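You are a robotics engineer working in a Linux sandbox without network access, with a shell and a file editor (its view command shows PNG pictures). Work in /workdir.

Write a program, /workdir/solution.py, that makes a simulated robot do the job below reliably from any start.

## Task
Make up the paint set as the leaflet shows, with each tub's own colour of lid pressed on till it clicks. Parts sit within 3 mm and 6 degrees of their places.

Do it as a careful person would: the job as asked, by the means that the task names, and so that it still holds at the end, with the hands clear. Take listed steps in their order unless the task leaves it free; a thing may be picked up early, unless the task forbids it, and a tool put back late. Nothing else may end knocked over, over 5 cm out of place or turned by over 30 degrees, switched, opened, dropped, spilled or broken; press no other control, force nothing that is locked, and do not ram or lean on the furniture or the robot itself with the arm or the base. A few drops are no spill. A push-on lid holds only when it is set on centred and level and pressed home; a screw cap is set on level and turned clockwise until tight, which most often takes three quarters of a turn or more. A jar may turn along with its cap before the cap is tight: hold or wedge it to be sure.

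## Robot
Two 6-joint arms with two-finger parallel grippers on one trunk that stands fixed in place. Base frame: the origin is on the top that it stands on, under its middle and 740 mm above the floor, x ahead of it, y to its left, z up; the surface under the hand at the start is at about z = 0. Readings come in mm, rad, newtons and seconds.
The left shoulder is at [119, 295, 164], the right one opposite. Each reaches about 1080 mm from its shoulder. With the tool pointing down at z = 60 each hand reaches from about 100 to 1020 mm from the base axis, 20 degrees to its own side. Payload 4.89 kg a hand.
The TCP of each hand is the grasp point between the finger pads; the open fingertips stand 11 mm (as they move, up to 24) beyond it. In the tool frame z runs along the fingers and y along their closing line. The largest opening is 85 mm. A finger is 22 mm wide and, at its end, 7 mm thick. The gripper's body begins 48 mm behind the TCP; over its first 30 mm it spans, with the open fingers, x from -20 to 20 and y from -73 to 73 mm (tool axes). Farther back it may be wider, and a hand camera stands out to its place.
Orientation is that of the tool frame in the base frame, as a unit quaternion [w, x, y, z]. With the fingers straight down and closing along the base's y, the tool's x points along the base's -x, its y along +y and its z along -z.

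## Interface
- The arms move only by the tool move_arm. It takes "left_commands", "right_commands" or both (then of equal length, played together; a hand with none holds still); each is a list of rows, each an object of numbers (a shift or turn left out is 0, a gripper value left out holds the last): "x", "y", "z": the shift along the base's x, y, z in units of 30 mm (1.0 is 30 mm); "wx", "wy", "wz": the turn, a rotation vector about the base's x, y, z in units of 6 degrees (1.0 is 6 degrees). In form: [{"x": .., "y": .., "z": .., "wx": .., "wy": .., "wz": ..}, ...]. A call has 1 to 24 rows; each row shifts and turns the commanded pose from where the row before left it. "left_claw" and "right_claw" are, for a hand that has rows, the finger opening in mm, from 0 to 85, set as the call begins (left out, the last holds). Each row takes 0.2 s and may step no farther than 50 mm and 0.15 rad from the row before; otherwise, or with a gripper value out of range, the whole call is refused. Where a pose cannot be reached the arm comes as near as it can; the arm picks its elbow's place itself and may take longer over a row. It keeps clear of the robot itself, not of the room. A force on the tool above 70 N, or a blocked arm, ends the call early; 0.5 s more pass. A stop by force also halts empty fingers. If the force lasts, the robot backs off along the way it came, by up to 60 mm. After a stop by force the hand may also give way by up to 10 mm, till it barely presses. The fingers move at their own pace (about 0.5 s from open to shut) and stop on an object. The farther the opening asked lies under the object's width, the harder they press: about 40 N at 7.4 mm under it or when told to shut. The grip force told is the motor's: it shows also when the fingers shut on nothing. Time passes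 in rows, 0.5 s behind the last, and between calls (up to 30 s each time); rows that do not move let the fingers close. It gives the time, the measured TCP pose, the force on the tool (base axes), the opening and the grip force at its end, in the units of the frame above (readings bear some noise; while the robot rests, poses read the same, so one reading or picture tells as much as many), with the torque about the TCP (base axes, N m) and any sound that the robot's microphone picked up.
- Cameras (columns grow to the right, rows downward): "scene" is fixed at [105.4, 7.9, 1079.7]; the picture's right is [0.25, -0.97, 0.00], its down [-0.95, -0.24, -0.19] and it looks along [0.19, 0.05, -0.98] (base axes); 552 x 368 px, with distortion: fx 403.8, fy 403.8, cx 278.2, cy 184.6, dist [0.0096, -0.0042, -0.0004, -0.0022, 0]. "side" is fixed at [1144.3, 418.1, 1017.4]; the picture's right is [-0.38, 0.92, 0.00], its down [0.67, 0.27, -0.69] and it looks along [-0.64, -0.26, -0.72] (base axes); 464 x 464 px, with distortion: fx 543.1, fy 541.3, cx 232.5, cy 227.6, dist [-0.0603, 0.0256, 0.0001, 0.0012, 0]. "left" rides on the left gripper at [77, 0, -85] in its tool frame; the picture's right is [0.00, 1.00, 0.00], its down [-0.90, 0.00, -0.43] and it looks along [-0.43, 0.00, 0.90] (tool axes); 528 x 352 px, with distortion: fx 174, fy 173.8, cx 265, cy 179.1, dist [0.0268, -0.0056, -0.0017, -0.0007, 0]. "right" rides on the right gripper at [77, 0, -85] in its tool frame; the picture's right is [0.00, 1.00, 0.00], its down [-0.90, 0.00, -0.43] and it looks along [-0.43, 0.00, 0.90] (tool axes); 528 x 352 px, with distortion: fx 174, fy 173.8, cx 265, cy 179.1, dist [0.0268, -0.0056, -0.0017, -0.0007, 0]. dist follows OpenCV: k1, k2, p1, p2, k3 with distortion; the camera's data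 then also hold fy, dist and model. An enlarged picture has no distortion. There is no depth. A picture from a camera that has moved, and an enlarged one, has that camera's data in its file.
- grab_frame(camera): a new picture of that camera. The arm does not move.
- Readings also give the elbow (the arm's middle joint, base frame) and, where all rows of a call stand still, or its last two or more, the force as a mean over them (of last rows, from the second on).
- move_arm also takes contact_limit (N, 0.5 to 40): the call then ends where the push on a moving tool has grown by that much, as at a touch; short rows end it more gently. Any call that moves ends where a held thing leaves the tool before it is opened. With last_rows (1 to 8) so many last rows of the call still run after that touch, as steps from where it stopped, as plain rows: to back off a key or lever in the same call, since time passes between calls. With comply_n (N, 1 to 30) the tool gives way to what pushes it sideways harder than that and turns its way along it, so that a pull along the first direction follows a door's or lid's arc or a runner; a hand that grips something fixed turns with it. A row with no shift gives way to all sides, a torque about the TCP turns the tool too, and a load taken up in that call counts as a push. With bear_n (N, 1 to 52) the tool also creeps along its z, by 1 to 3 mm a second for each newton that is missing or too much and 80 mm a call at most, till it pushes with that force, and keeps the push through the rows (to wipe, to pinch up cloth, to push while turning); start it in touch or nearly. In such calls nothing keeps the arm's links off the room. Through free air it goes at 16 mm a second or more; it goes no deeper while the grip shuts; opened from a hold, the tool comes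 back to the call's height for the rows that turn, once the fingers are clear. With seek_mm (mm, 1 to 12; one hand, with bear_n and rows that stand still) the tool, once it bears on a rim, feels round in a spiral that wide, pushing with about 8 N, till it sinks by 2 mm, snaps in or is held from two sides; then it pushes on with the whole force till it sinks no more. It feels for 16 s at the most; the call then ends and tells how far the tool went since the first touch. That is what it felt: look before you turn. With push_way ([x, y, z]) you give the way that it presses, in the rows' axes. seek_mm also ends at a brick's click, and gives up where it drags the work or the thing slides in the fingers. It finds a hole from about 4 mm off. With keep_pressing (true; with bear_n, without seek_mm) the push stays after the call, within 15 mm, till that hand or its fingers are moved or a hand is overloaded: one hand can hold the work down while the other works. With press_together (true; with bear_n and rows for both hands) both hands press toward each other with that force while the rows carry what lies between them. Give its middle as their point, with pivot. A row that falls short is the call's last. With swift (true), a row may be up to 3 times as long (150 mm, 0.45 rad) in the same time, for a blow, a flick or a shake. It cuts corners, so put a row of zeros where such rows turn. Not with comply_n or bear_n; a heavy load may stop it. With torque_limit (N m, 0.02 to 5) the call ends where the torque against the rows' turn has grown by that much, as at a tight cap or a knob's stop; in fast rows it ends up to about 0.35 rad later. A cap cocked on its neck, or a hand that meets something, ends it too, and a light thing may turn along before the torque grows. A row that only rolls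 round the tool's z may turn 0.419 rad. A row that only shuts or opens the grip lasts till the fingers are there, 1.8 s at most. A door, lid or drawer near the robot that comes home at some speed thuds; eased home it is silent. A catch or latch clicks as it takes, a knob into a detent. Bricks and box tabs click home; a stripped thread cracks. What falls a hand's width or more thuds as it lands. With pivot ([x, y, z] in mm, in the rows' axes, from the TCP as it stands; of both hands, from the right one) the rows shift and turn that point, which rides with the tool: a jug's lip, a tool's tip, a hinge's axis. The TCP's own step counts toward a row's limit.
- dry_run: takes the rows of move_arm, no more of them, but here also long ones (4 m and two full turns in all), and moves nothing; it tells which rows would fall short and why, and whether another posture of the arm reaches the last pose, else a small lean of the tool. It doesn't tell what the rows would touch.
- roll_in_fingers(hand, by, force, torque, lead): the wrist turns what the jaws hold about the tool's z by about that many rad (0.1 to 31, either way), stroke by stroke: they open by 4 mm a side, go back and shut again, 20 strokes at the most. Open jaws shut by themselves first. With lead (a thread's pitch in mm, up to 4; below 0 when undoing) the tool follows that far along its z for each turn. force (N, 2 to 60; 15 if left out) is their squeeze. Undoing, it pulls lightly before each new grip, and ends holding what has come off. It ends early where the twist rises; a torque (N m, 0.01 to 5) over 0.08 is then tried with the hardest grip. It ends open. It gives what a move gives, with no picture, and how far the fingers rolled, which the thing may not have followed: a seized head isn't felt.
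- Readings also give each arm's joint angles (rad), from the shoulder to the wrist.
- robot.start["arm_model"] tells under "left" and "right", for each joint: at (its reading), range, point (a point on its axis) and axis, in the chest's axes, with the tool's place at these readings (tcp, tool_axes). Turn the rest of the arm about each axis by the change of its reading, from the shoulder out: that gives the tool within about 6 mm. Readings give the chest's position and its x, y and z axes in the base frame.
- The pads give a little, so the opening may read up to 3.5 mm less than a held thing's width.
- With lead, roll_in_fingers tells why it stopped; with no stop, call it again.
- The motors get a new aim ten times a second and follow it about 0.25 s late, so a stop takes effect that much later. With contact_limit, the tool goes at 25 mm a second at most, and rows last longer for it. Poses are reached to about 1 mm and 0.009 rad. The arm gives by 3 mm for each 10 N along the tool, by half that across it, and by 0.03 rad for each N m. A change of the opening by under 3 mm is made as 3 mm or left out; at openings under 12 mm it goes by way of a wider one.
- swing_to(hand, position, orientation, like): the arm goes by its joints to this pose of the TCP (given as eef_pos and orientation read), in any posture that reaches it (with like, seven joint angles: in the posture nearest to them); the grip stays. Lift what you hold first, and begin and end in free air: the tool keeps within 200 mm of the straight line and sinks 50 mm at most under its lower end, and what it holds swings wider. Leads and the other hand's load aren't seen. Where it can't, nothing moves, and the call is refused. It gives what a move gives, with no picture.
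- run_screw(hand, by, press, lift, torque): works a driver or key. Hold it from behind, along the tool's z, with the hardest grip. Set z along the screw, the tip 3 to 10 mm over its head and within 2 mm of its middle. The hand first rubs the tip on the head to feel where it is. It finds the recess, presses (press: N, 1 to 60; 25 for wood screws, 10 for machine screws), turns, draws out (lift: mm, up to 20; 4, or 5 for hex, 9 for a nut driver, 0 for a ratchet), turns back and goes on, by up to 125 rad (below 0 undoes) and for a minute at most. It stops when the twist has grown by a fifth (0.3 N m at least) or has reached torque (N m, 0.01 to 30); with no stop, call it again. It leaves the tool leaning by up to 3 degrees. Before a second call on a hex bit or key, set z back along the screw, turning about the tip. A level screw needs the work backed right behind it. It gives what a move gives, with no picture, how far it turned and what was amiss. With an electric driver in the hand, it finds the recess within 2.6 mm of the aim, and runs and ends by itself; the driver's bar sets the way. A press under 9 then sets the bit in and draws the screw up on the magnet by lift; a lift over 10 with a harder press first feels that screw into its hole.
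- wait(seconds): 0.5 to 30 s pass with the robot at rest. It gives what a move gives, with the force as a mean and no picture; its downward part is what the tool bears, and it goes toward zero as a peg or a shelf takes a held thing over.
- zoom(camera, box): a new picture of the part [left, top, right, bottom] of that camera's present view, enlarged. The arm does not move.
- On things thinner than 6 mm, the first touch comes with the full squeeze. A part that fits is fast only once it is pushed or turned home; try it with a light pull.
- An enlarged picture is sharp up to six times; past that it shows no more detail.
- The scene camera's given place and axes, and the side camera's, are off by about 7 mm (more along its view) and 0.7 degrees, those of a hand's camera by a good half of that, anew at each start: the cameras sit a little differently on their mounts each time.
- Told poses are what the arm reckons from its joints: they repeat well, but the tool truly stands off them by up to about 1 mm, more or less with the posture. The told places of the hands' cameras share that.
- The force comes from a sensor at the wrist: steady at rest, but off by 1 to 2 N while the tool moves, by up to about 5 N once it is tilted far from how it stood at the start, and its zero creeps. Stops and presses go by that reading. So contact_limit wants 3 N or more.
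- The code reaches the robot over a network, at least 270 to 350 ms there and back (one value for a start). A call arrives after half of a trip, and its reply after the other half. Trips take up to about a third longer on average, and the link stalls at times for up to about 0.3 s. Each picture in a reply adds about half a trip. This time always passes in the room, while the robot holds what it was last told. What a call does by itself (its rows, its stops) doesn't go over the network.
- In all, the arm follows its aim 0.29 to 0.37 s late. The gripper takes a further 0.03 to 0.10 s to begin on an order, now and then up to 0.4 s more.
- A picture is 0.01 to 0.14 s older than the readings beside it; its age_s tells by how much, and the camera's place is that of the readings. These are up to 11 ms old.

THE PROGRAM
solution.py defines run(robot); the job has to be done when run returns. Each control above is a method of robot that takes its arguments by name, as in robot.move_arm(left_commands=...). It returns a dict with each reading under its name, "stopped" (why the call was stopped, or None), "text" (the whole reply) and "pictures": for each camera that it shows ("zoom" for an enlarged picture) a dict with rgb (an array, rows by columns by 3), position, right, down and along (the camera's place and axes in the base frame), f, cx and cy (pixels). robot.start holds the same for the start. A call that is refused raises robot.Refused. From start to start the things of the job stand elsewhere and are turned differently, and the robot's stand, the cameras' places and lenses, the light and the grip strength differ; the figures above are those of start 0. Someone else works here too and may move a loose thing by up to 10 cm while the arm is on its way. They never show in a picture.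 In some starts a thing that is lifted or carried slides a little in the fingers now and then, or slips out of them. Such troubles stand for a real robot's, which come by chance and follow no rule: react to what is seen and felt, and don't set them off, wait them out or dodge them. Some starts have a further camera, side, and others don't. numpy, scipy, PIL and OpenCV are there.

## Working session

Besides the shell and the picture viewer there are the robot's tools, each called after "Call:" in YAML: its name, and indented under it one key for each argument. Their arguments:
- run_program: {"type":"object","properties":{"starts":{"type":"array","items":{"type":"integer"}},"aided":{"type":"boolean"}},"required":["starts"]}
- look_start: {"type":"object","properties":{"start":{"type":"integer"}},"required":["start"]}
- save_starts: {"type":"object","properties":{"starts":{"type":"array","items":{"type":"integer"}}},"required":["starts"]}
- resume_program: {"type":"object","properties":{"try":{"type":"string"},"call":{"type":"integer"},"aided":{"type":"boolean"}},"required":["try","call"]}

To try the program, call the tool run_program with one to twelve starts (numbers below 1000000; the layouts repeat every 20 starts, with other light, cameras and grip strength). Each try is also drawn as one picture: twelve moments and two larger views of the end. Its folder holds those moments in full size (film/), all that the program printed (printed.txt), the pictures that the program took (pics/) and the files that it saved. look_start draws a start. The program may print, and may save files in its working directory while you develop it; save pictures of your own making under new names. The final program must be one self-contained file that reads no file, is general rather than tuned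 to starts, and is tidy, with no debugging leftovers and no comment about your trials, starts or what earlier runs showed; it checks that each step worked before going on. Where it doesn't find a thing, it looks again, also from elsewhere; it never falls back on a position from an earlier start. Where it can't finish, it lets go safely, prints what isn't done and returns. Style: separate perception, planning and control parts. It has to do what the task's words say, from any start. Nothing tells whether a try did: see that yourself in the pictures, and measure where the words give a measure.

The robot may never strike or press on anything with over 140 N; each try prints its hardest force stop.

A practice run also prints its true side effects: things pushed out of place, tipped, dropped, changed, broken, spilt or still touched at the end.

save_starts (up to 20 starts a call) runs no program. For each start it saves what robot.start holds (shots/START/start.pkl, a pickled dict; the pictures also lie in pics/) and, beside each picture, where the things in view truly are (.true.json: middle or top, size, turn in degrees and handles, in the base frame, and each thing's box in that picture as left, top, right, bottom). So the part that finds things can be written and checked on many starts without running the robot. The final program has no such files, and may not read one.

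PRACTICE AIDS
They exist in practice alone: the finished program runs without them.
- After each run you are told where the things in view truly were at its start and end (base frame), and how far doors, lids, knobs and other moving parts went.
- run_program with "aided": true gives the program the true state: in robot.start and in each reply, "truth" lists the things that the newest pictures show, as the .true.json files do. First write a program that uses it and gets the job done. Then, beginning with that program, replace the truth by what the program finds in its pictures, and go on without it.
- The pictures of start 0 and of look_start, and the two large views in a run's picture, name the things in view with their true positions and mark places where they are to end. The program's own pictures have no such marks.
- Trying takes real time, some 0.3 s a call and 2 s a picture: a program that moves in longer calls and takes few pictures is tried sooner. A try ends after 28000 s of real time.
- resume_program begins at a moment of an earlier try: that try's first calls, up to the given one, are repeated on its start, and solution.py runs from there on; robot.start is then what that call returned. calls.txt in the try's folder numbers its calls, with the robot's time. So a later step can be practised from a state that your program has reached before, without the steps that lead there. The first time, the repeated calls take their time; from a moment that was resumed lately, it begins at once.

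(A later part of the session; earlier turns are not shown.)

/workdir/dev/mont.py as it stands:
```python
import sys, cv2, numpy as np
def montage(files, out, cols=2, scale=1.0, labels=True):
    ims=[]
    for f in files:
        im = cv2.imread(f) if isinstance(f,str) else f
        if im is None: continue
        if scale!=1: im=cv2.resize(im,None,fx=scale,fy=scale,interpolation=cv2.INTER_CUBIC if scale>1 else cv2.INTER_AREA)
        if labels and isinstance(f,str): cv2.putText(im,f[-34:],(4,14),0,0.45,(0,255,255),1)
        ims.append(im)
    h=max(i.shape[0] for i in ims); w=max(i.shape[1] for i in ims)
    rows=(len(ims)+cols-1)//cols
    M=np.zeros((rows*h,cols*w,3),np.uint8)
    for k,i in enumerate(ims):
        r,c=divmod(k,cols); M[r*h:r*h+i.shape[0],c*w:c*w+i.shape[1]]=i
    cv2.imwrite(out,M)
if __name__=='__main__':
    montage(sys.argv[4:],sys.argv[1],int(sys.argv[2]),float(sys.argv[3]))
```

View /workdir/tmp/m1.png

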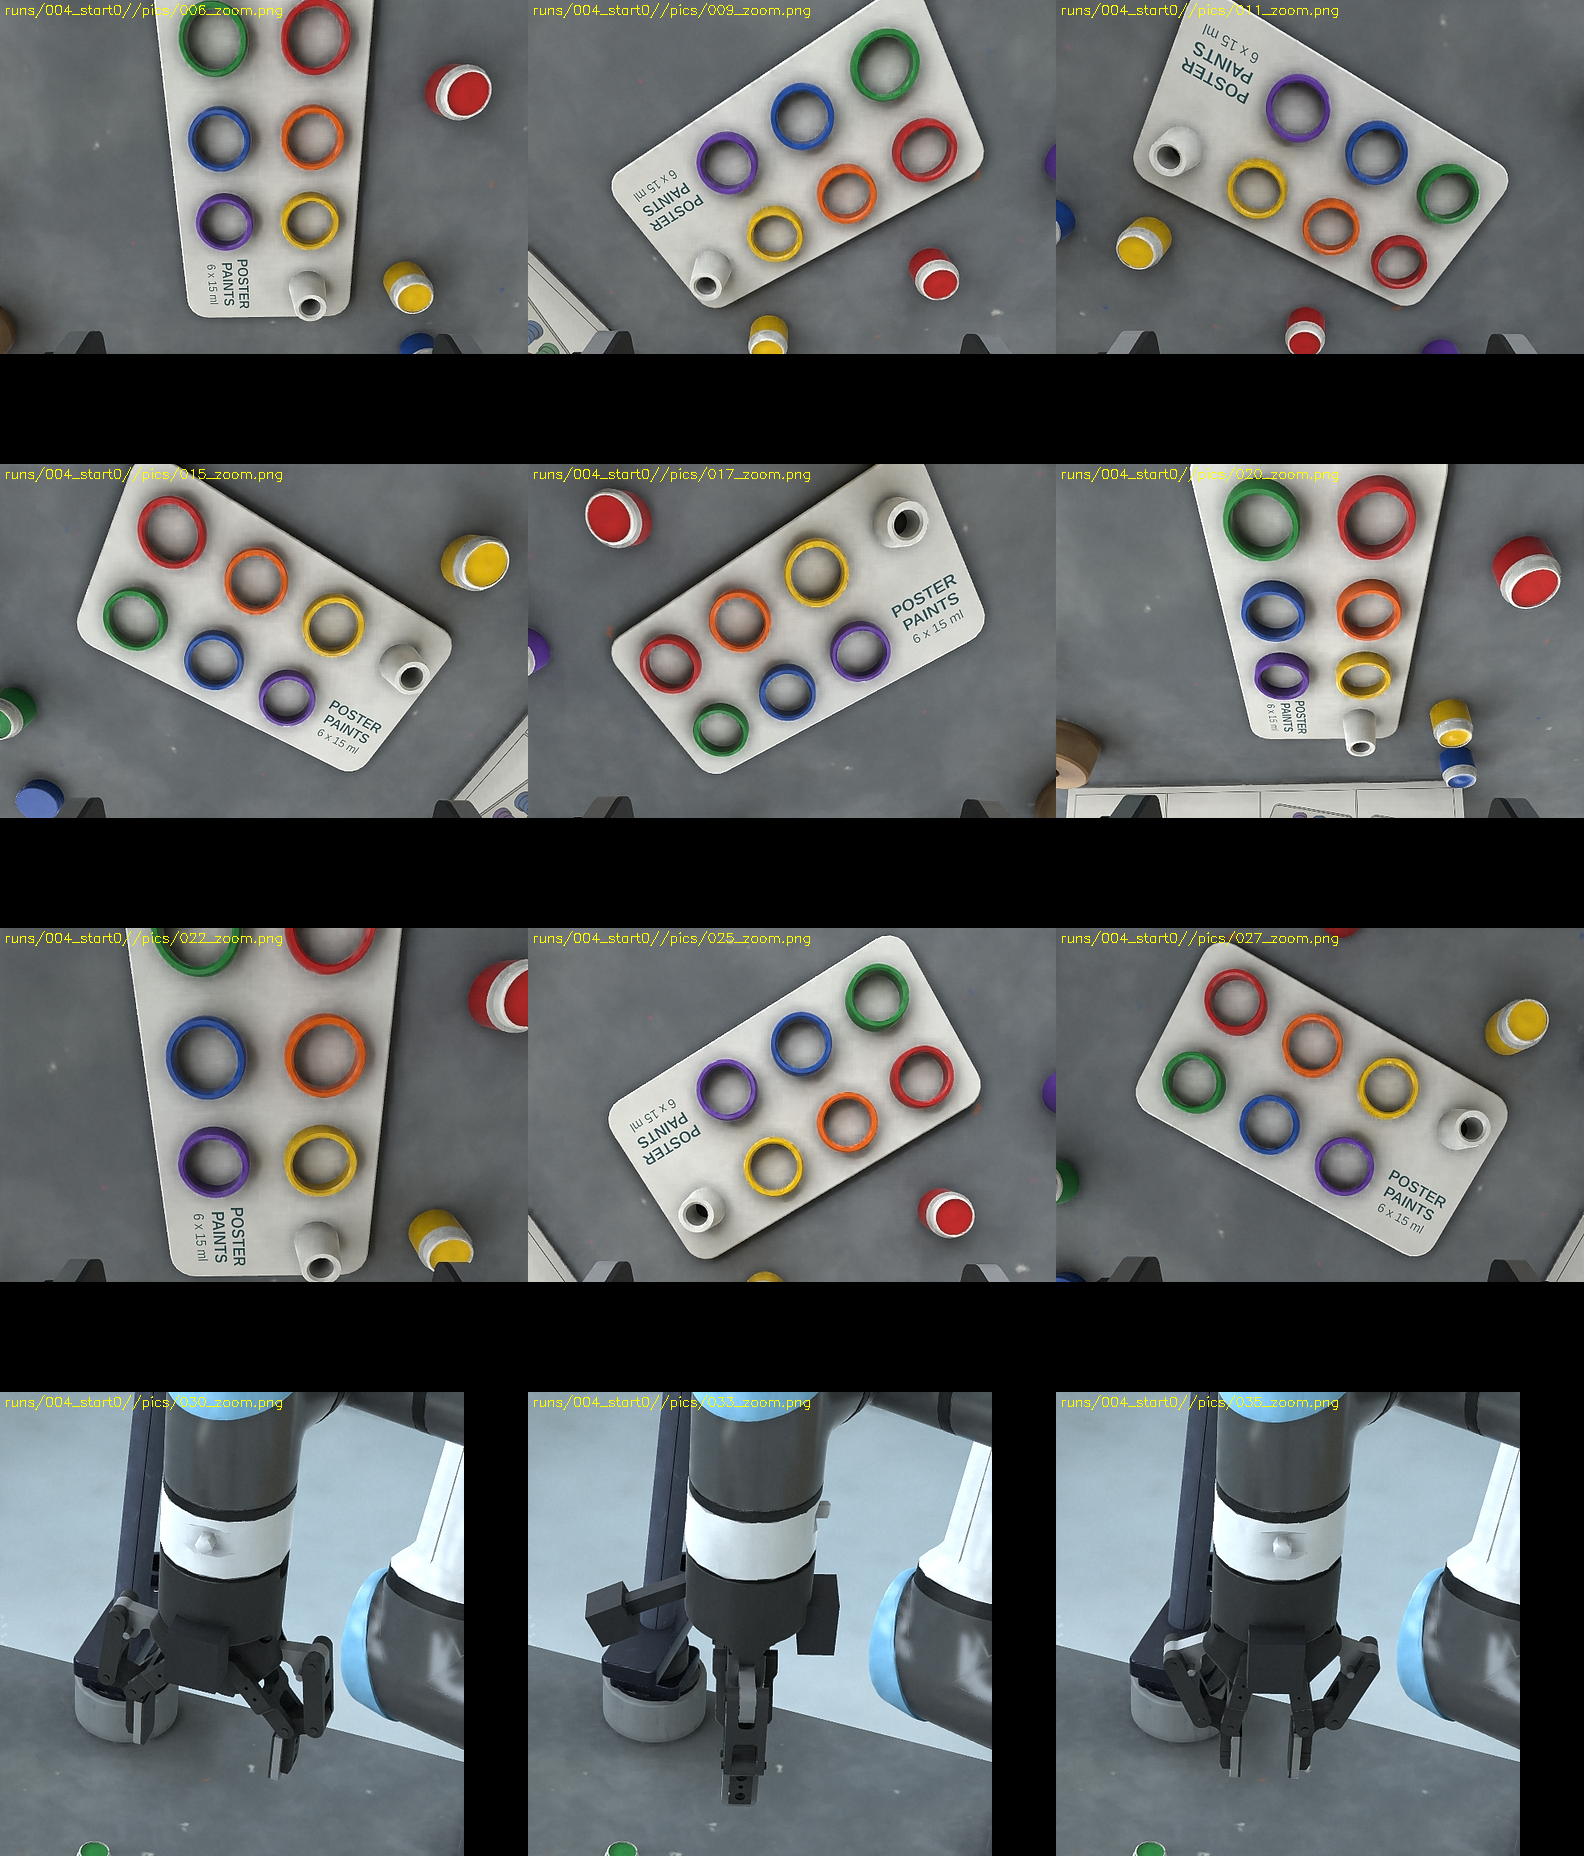

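```bash
cd /workdir && R=runs/004_start0; python3 dev/mont.py tmp/m1.png 4 0.9 $(ls $R/pics/*zoom.png | tail -16)
```

```text
(no output)
```

View /workdir/tmp/m1.png

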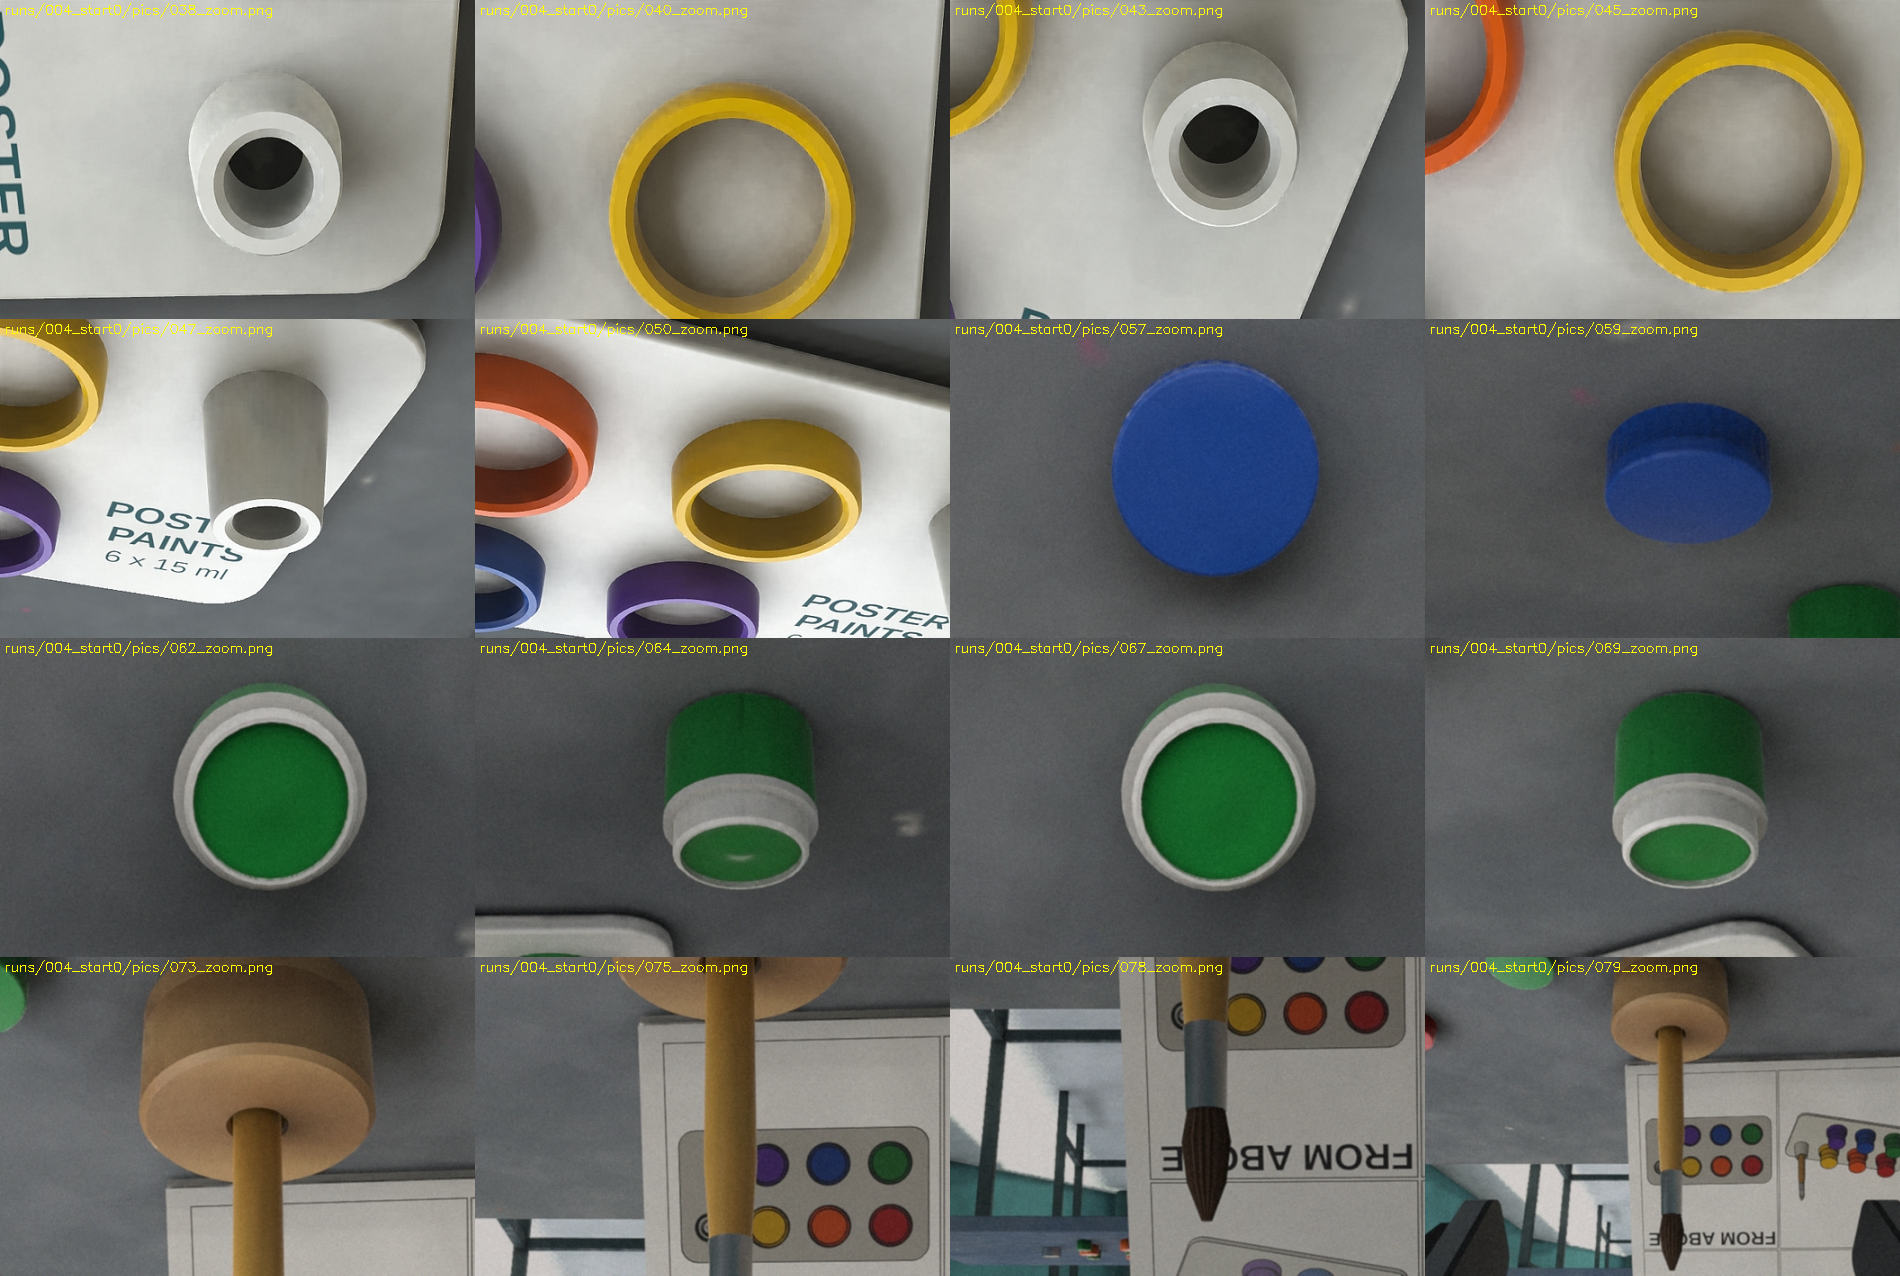

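Call:
save_starts:
  starts: [20,21,22,23,24,25,26,27,28,29,40,41,42,43,44,45,46,47,48,49]

```text
shots/20: start.pkl, pics/000_scene.true.json, pics/000_right.true.json, pics/000_left.true.json, pics/000_side.true.json
shots/21: start.pkl, pics/000_scene.true.json, pics/000_right.true.json, pics/000_left.true.json, pics/000_side.true.json
shots/22: start.pkl, pics/000_scene.true.json, pics/000_right.true.json, pics/000_left.true.json, pics/000_side.true.json
shots/23: start.pkl, pics/000_scene.true.json, pics/000_right.true.json, pics/000_left.true.json, pics/000_side.true.json
shots/24: start.pkl, pics/000_scene.true.json, pics/000_right.true.json, pics/000_left.true.json, pics/000_side.true.json
shots/25: start.pkl, pics/000_scene.true.json, pics/000_right.true.json, pics/000_left.true.json, pics/000_side.true.json
shots/26: start.pkl, pics/000_scene.true.json, pics/000_right.true.json, pics/000_left.true.json, pics/000_side.true.json
shots/27: start.pkl, pics/000_scene.true.json, pics/000_right.true.json, pics/000_left.true.json, pics/000_side.true.json
shots/28: start.pkl, pics/000_scene.true.json, pics/000_right.true.json, pics/000_left.true.json, pics/000_side.true.json
shots/29: start.pkl, pics/000_scene.true.json, pics/000_right.true.json, pics/000_left.true.json, pics/000_side.true.json
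shots/40: start.pkl, pics/000_scene.true.json, pics/000_right.true.json, pics/000_left.true.json, pics/000_side.true.json
shots/41: start.pkl, pics/000_scene.true.json, pics/000_right.true.json, pics/000_left.true.json, pics/000_side.true.json
shots/42: start.pkl, pics/000_scene.true.json, pics/000_right.true.json, pics/000_left.true.json, pics/000_side.true.json
shots/43: start.pkl, pics/000_scene.true.json, pics/000_right.true.json, pics/000_left.true.json, pics/000_side.true.json
shots/44: start.pkl, pics/000_scene.true.json, pics/000_right.true.json, pics/000_left.true.json, pics/000_side.true.json
shots/45: start.pkl, pics/000_scene.true.json, pics/000_right.true.json, pics/000_left.true.json, pics/000_side.true.json
shots/46: start.pkl, pics/000_scene.true.json, pics/000_right.true.json, pics/000_left.true.json, pics/000_side.true.json
shots/47: start.pkl, pics/000_scene.true.json, pics/000_right.true.json, pics/000_left.true.json, pics/000_side.true.json
shots/48: start.pkl, pics/000_scene.true.json, pics/000_right.true.json, pics/000_left.true.json, pics/000_side.true.json
shots/49: start.pkl, pics/000_scene.true.json, pics/000_right.true.json, pics/000_left.true.json, pics/000_side.true.json
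```

```bash
cd /workdir && cat > dev/geo1.py <<'EOF'
import sys; sys.path.insert(0,'/workdir/dev')
from util import *
from mont import montage
from scipy.optimize import least_squares
from scipy.spatial.transform import Rotation as Rot
from scipy import ndimage as ndi
L=pickle.load(open('/workdir/runs/004_start0/log.pkl','rb'))
for l in L:
    if 'pos' in l:
        p=l['pic']; Rc=np.c_[p['right'],p['down'],p['along']]
        print(l['tag'], l['R'].T@(p['position']-l['pos']), np.degrees(Rot.from_matrix(l['R'].T@Rc).as_rotvec()), p['f'],p['cx'],p['cy'],p['rgb'].shape)
im=L[12+1]['pic']['rgb'][60:160,150:300,::-1]; im2=L[18+2]['pic']['rgb'][30:130,180:330,::-1]
montage([cv2.resize(i,None,fx=5,fy=5,interpolation=cv2.INTER_NEAREST) for i in (im,im2)],'/workdir/tmp/m1.png',2)
EOF
python3 dev/geo1.py
```

```text
holder [ 75.8   0.  -85. ] [-19.926 -19.981  88.313] 421.7 263.6 249.8 (354, 528, 3)
holder [ 76.786  -0.911 -85.078] [-19.954 -19.879  88.327] 421.7 263.6 249.8 (354, 528, 3)
holder [ 77.399  -0.386 -85.043] [-20.018 -20.002  88.332] 421.8 261.2 249.8 (354, 528, 3)
holder [ 76.043   0.728 -85.077] [-19.88  -19.992  88.402] 421.7 263.6 252.2 (354, 528, 3)
holder [ 77.246   0.997 -85.206] [-20.081 -20.088  88.27 ] 421.7 263.6 251.1 (354, 528, 3)
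holder [ 75.838  -0.265 -84.71 ] [-19.975 -19.909  88.372] 421.7 263.6 249.8 (354, 528, 3)
holder [ 76.27   -0.3   -84.948] [-20.    -19.95   88.351] 421.7 263.6 249.8 (354, 528, 3)
holder [ 76.583  -0.54  -85.211] [-19.881 -19.972  88.352] 421.7 263.6 252.2 (354, 528, 3)
holder [ 76.413   0.425 -85.104] [-19.907 -20.05   88.268] 421.8 263.5 247.4 (354, 528, 3)
close [ 75.88   -0.421 -84.795] [-20.015 -19.984  88.268] 1046.2 263.9 453.0 (354, 528, 3)
close [ 75.83   -0.5   -84.852] [-19.929 -19.897  88.382] 1046.2 263.9 461.6 (354, 528, 3)
close [ 76.248   0.552 -84.889] [-19.936 -19.894  88.282] 1046.2 263.9 455.9 (354, 528, 3)
close [ 76.124   0.717 -85.   ] [-19.899 -20.015  88.241] 1046.2 269.7 458.8 (354, 528, 3)
close [ 76.012   0.801 -84.733] [-19.948 -19.902  88.358] 1045.2 263.7 270.5 (354, 528, 3)
close [ 76.244   0.9   -84.666] [-19.861 -19.98   88.335] 1045.2 263.7 267.6 (354, 528, 3)
blue tub lid [ 77.138  -0.132 -84.284] [-19.911 -19.936  88.35 ] 1046.2 263.9 458.8 (354, 528, 3)
blue tub lid [ 77.2    -0.002 -84.393] [-19.99  -19.889  88.396] 1045.2 263.7 270.5 (354, 528, 3)
green paint tub [ 76.7    -0.008 -83.7  ] [-20.083 -19.962  88.406] 1046.2 269.7 455.9 (354, 528, 3)
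green paint tub [ 77.126  -0.04  -84.035] [-19.98  -19.921  88.404] 1045.2 263.7 270.5 (354, 528, 3)
green paint tub [ 77.048   0.105 -84.223] [-19.949 -19.897  88.334] 1046.2 263.9 455.9 (354, 528, 3)
green paint tub [ 77.01    0.329 -84.437] [-19.938 -19.956  88.348] 1045.2 269.9 270.5 (354, 528, 3)
brush [ 77.008  -0.102 -84.289] [-19.929 -19.927  88.313] 1045.2 263.7 366.2 (354, 528, 3)
brush [ 76.82   -0.016 -84.417] [-19.937 -19.892  88.299] 1044.5 257.9 192.6 (354, 528, 3)
brush [ 76.919   0.298 -84.085] [-19.933 -19.928  88.289] 1045.2 263.7 -50.8 (354, 528, 3)
brush [ 76.919   0.298 -84.085] [-19.935 -19.927  88.287] 525.3 263.6 175.4 (354, 528, 3)
```

View /workdir/tmp/m1.png

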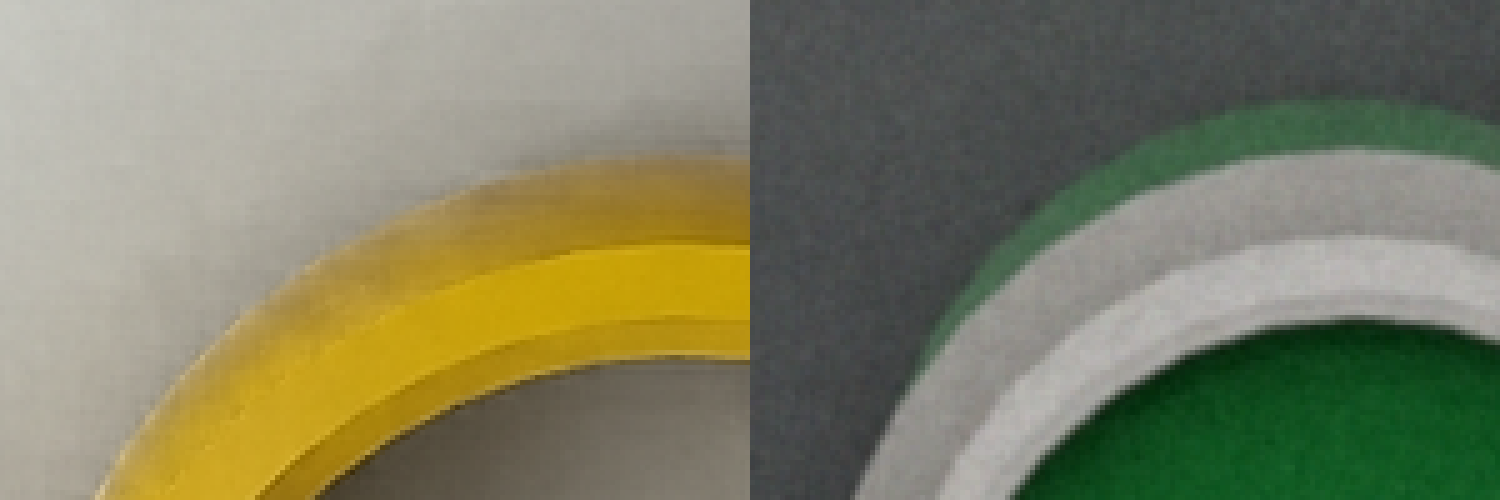

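```bash
cd /workdir && cat > dev/geo2.py <<'EOF'
import sys; sys.path.insert(0,'/workdir/dev')
from util import *
from mont import montage
from scipy.optimize import least_squares
from scipy.spatial.transform import Rotation as Rot
from scipy import ndimage as ndi
L=pickle.load(open('/workdir/runs/004_start0/log.pkl','rb'))
_a=np.radians(25.5)
CAM_R=np.array([[0,1,0],[-np.cos(_a),0,-np.sin(_a)],[-np.sin(_a),0,np.cos(_a)]]).T
def campose(l,m,use='tcp'):
    p=l['pic']; Rc=np.c_[p['right'],p['down'],p['along']]; U,_,V=np.linalg.svd(Rc); Rc=U@V
    Rt=Rc@CAM_R.T
    C=l['pos']+Rt@(np.array([77,0,-85.])+m[:3]) if use=='tcp' else p['position']+Rt@m[:3]
    return C,Rc@Rot.from_rotvec(np.radians(m[3:6])).as_matrix()
def pj(l,cam,X):
    c=(X-cam[0])@cam[1]; p=l['pic']; return c[:,:2]/c[:,2:]*p['f']+[p['cx'],p['cy']]
def chroma(rgb):
    r=rgb.astype(np.float32); return r-r.mean(2,keepdims=True)
def search(img,uv,n,Lh,pol=0):
    s=np.arange(-Lh-1,Lh+1.01,0.5); P=uv[:,None]+n[:,None]*s[None,:,None]
    v=cv2.remap(img,P[...,0].astype(np.float32),P[...,1].astype(np.float32),cv2.INTER_LINEAR)
    d=v[:,2:]-v[:,:-2]
    g=np.linalg.norm(d,axis=2) if d.ndim==3 else (d*pol if pol else abs(d))
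    k=g[:,1:-1].argmax(1)+1; i=np.arange(len(k)); a,b,c=g[i,k-1],g[i,k],g[i,k+1]
    off=s[k+1]+0.25*(a-c)/np.minimum(a-2*b+c,-1e-6).clip(None,-1e-6)
    ok=(b>=a)&(b>=c)&(P.min((1,2))>1)&(P[...,0].max(1)<img.shape[1]-2)&(P[...,1].max(1)<img.shape[0]-2)
    return uv+n*off[:,None],b*ok
TH=np.linspace(0,2*np.pi,72,endpoint=False); U=np.c_[np.cos(TH),np.sin(TH),0*TH]
def fit(views,P0,circles,Ls,use='tcp',prior={},show=None):
    names=list(P0); x=np.array([P0[k] for k in names],float)
    def D(x): return dict(zip(names,x))
    def M(d): return np.array([d['m%d'%i] for i in range(6)])
    for Lh in Ls:
        d=D(x); obs=[]
        for vi,l in enumerate(views):
            cam=campose(l,M(d),use)
            if 'ch' not in l:
                sm=cv2.GaussianBlur(l['pic']['rgb'].astype(np.float32),(0,0),0.8); l['sm']=sm; l['ch']=np.linalg.norm(chroma(sm),axis=2)
            for ci,(c,r,side,kind,pol) in enumerate(circles(d,l)):
                X=c+r*U; uv=pj(l,cam,X); t=np.roll(uv,-1,0)-np.roll(uv,1,0); n=np.c_[t[:,1],-t[:,0]]; n/=np.linalg.norm(n,axis=1,keepdims=True)
                n*=np.sign(((uv-uv.mean(0))*n).sum(1))[:,None]
                v=cam[0]-X; facing=(v*U).sum(1)/np.linalg.norm(v,axis=1)
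                q,w=search(l[kind],uv,n,Lh*l['pic']['f']/np.linalg.norm(c-cam[0]),pol)
                ok=(w>2.5)&side(facing)
                if ok.sum()>3: obs.append((vi,ci,ok,q[ok],n[ok]))
        def res(x,parts=False):
            d=D(x); cams=[campose(l,M(d),use) for l in views]; cs=[circles(d,l) for l in views]; out=[]
            for vi,ci,ok,q,n in obs:
                c,r=cs[vi][ci][:2]; l=views[vi]
                out.append(((pj(l,cams[vi],c+r*U[ok])-q)*n).sum(1)*np.linalg.norm(c-cams[vi][0])/l['pic']['f'])
            if parts: return out
            return np.concatenate(out+[np.array([(d[k]-m)/s*0.15 for k,(m,s) in prior.items()])])
        r=least_squares(res,x,loss='cauchy',f_scale=max(0.1,Lh/6)); x=r.x
    parts=res(x,True); a=np.concatenate(parts)
    print(use,'n',len(a),'med',np.median(abs(a)).round(3),{k:round(v,2) for k,v in D(x).items()})
    print(' per view',[round(float(np.median(abs(np.concatenate([p for p,o in zip(parts,obs) if o[0]==vi]+[[0]])))),2) for vi in range(len(views))])
    if show:
        ims=[]; d=D(x)
        for vi,l in enumerate(views):
            im=l['pic']['rgb'][:,:,::-1].copy(); cam=campose(l,M(d),use)
            for c,r,*_ in circles(d,l):
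                for u in pj(l,cam,c+r*U): cv2.circle(im,tuple((u*16).astype(int)),8,(255,0,255),-1,cv2.LINE_AA,4)
            ims.append(im)
        montage(ims[show],'/workdir/tmp/m1.png',3)
    return {k:float(v) for k,v in D(x).items()}
far=lambda f:f<-0.03; near=lambda f:f>0.03; allv=lambda f:f<9
if __name__=='__main__':
    V=[l for l in L if l['hand']=='left']
    def rings(d,l):
        R=Rot.from_euler('z',d['yaw'],degrees=True).as_matrix(); out=[]
        for i in (-1,0,1):
            for j in (-1,1):
                c=np.array([d['x'],d['y'],0])+R@[i*d['px'],j*d['py']/2,0]
                out+=[(c+[0,0,d['zt']],d['ro'],far,'ch',-1),(c+[0,0,d['zb']],d['ro'],lambda f:f>0.35,'ch',-1),(c+[0,0,d['zi']],d['ri'],near,'ch',1),(c+[0,0,d['zb']],d['ri'],lambda f:f<-0.35,'ch',1)]
        return out
    P=dict(x=327,y=199,yaw=1,px=56,py=56,ro=20.5,ri=16.5,zt=15,zb=5,zi=13,m0=0,m1=0,m2=0,m3=0,m4=0,m5=0)
    P=fit(V[:9],P,rings,[6,5,3,2],prior=dict(zb=(5,0.1),zt=(15,.1),zi=(13,.1),ro=(20.5,.1),ri=(16.5,.1)))
    P=fit(V,P,rings,[2,1.5,1],prior=dict(zb=(5,1)),show=slice(6,15))
    fit(V,P,rings,[1.5,1],use='cam',prior=dict(zb=(5,1)))
    pickle.dump(P,open('/workdir/tmp/P.pkl','wb'))
EOF
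time python3 dev/geo2.py
```

```text
tcp n 3975 med 0.112 {'x': np.float64(332.8), 'y': np.float64(197.89), 'yaw': np.float64(1.34), 'px': np.float64(58.02), 'py': np.float64(60.1), 'ro': np.float64(19.78), 'ri': np.float64(16.16), 'zt': np.float64(17.17), 'zb': np.float64(7.88), 'zi': np.float64(16.97), 'm0': np.float64(-2.96), 'm1': np.float64(-1.46), 'm2': np.float64(7.58), 'm3': np.float64(0.02), 'm4': np.float64(-0.02), 'm5': np.float64(-0.3)}
 per view [0.19, 0.08, 0.1, 0.13, 0.11, 0.14, 0.08, 0.13, 0.09]
tcp n 4585 med 0.113 {'x': np.float64(332.83), 'y': np.float64(197.84), 'yaw': np.float64(1.45), 'px': np.float64(57.97), 'py': np.float64(60.06), 'ro': np.float64(19.75), 'ri': np.float64(16.17), 'zt': np.float64(17.29), 'zb': np.float64(7.89), 'zi': np.float64(17.06), 'm0': np.float64(-3.06), 'm1': np.float64(-1.67), 'm2': np.float64(7.76), 'm3': np.float64(0.03), 'm4': np.float64(0.04), 'm5': np.float64(-0.39)}
 per view [0.19, 0.07, 0.09, 0.12, 0.11, 0.13, 0.09, 0.14, 0.09, 0.0, 0.11, 0.07, 0.09, 0.13, 0.19]
cam n 4584 med 0.11 {'x': np.float64(333.48), 'y': np.float64(197.59), 'yaw': np.float64(1.27), 'px': np.float64(58.12), 'py': np.float64(60.19), 'ro': np.float64(19.82), 'ri': np.float64(16.2), 'zt': np.float64(17.63), 'zb': np.float64(8.21), 'zi': np.float64(17.47), 'm0': np.float64(-3.15), 'm1': np.float64(-1.64), 'm2': np.float64(6.45), 'm3': np.float64(0.13), 'm4': np.float64(-0.02), 'm5': np.float64(-0.24)}
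 per view [0.07, 0.13, 0.12, 0.13, 0.07, 0.13, 0.08, 0.08, 0.14, 0.0, 0.08, 0.3, 0.19, 0.13, 0.17]
real	0m6.206s
user	0m10.632s
sys	0m0.148s
```

View /workdir/tmp/m1.png

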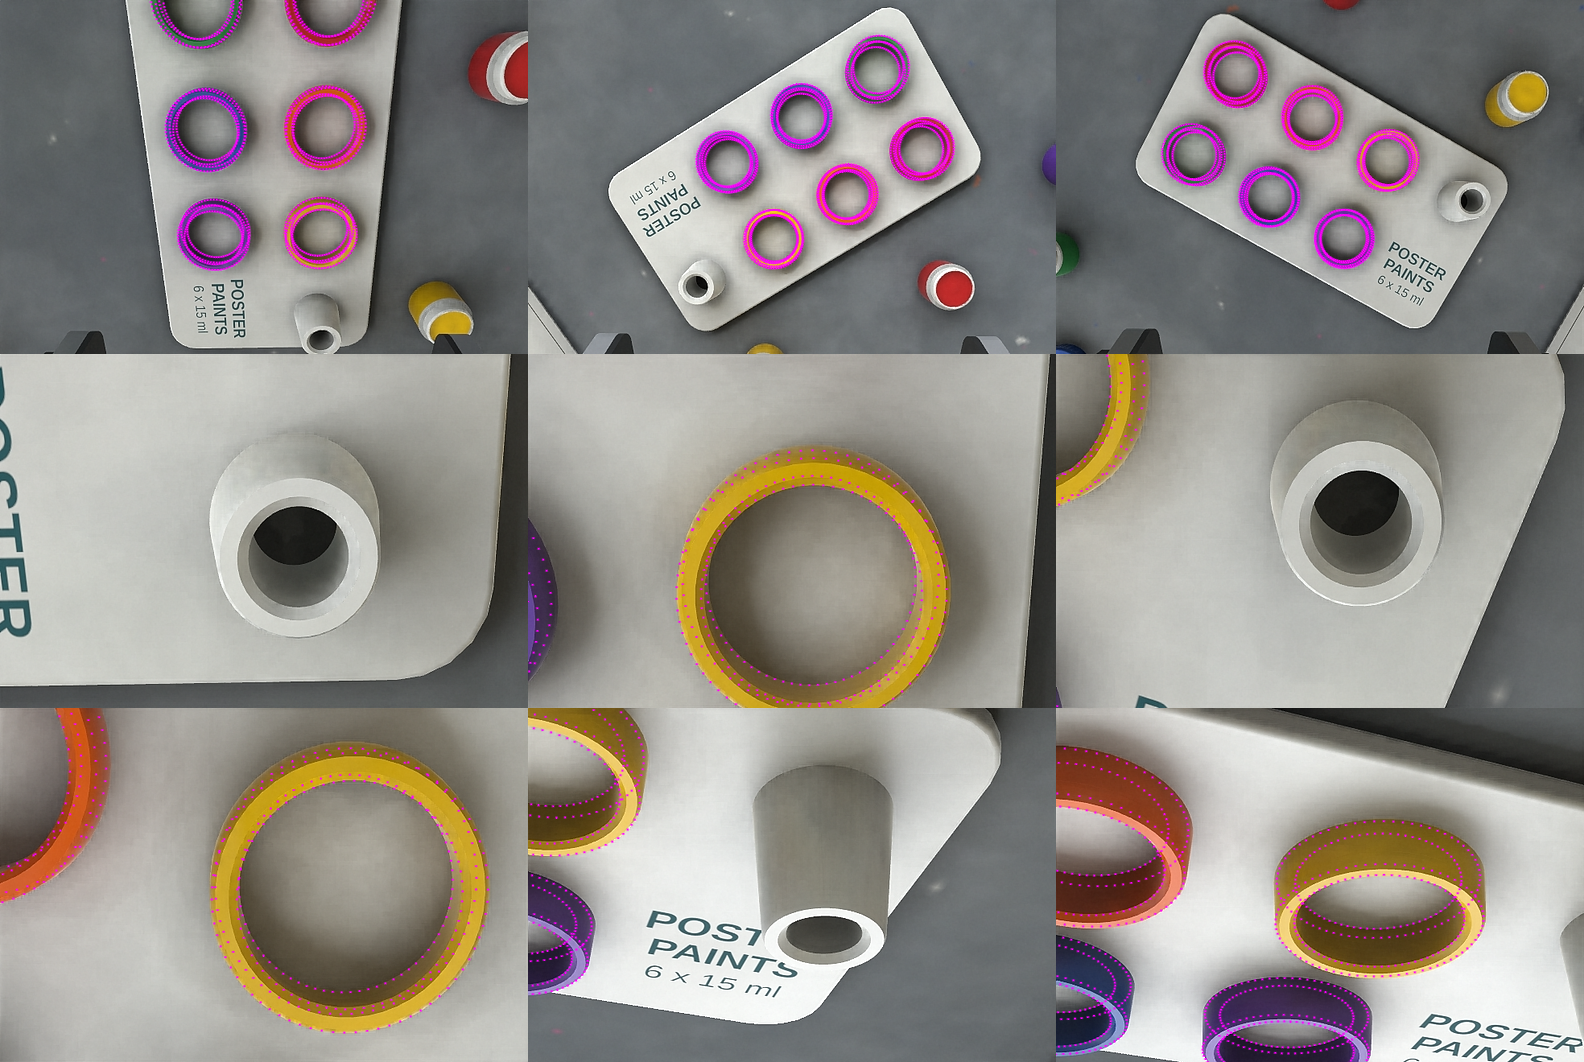

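```bash
cd /workdir && cat > dev/geo3.py <<'EOF'
from geo2 import *
P=pickle.load(open('/workdir/tmp/P.pkl','rb'))
V=[l for l in L if l['hand']=='left']
def model(d,l,rg=True):
    R=Rot.from_euler('z',d['yaw'],degrees=True).as_matrix(); out=[]; O=np.array([d['x'],d['y'],0])
    for i in (-1,0,1):
        for j in (-1,1):
            c=O+R@[i*d['px'],j*d['py']/2,0]
            out+=[(c+[0,0,d['zt']],d['ro'],lambda f:f<-0.1,'ch',-1),(c+[0,0,d['zb']],d['rb'],lambda f:f>0.35,'ch',-1),(c+[0,0,d['zi']],d['ri'],near,'ch',1),(c+[0,0,d['zb']],d['ri'],lambda f:f<-0.35,'ch',1)]
            if l['tag']=='close': out+=[(c+[0,0,d['zt']],d['ro'],lambda f:f>0.2,'sm',0),(c+[0,0,d['zt']],d['rc'],lambda f:f<0,'sm',0)]
    c=O+R@[d['sx'],d['sy'],0]
    out+=[(c+[0,0,d['szi']],d['sri'],lambda f:f<.5,'sm',0)]
    if l['tag']=='close': out+=[(c+[0,0,d['sz']],d['sro'],allv,'sm',0),(c+[0,0,d['sz']],d['src'],far,'sm',0),(c+[0,0,d['zb']],d['srb'],lambda f:f>0.3,'sm',0)]
    return out
m=np.array([P['m%d'%i] for i in range(6)])
obs=[]
for l,uv in ((V[9],(298,202)),(V[11],(304,171)),(V[13],(296,226))):
    C,R=campose(l,m); p=dict(l['pic']); p.update(position=C,right=R[:,0],down=R[:,1],along=R[:,2]); obs.append((p,uv))
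S=tri(obs); s=Rot.from_euler('z',-P['yaw'],degrees=True).apply(S-[P['x'],P['y'],0]); print(s)
P.update(rb=20,rc=17.4,zt=18,zi=16.8,sx=s[0],sy=s[1],sz=38,szi=36.6,sri=7,src=8.4,sro=11,srb=14)
P=fit(V,P,model,[.8,.6,.5,.4],prior=dict(zb=(8,1)),show=slice(9,15))
print({k:round(v,2) for k,v in P.items()})
V=[l for l in L if l['hand']=='right']
montage([l['pic']['rgb'][:,:,::-1] for l in V[:6]],'/workdir/tmp/m2.png',3)
EOF
cd dev && python3 geo3.py | sed 's/np.float64//g'
```

```text
[114.036  30.055  36.342]
tcp n 5589 med 0.103 {'x': (332.84), 'y': (197.85), 'yaw': (1.46), 'px': (57.96), 'py': (60.04), 'ro': (19.56), 'ri': (16.13), 'zt': (17.85), 'zb': (8.08), 'zi': (16.97), 'm0': (-3.17), 'm1': (-1.73), 'm2': (7.81), 'm3': (0.05), 'm4': (0.05), 'm5': (-0.4), 'rb': (20.33), 'rc': (17.32), 'sx': (114.06), 'sy': (30.09), 'sz': (37.86), 'szi': (36.34), 'sri': (7.04), 'src': (8.58), 'sro': (11.04), 'srb': (14.22)}
 per view [0.19, 0.08, 0.08, 0.14, 0.12, 0.13, 0.1, 0.12, 0.1, 0.04, 0.16, 0.03, 0.08, 0.05, 0.13]
{'x': 332.84, 'y': 197.85, 'yaw': 1.46, 'px': 57.96, 'py': 60.04, 'ro': 19.56, 'ri': 16.13, 'zt': 17.85, 'zb': 8.08, 'zi': 16.97, 'm0': -3.17, 'm1': -1.73, 'm2': 7.81, 'm3': 0.05, 'm4': 0.05, 'm5': -0.4, 'rb': 20.33, 'rc': 17.32, 'sx': 114.06, 'sy': 30.09, 'sz': 37.86, 'szi': 36.34, 'sri': 7.04, 'src': 8.58, 'sro': 11.04, 'srb': 14.22}
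```

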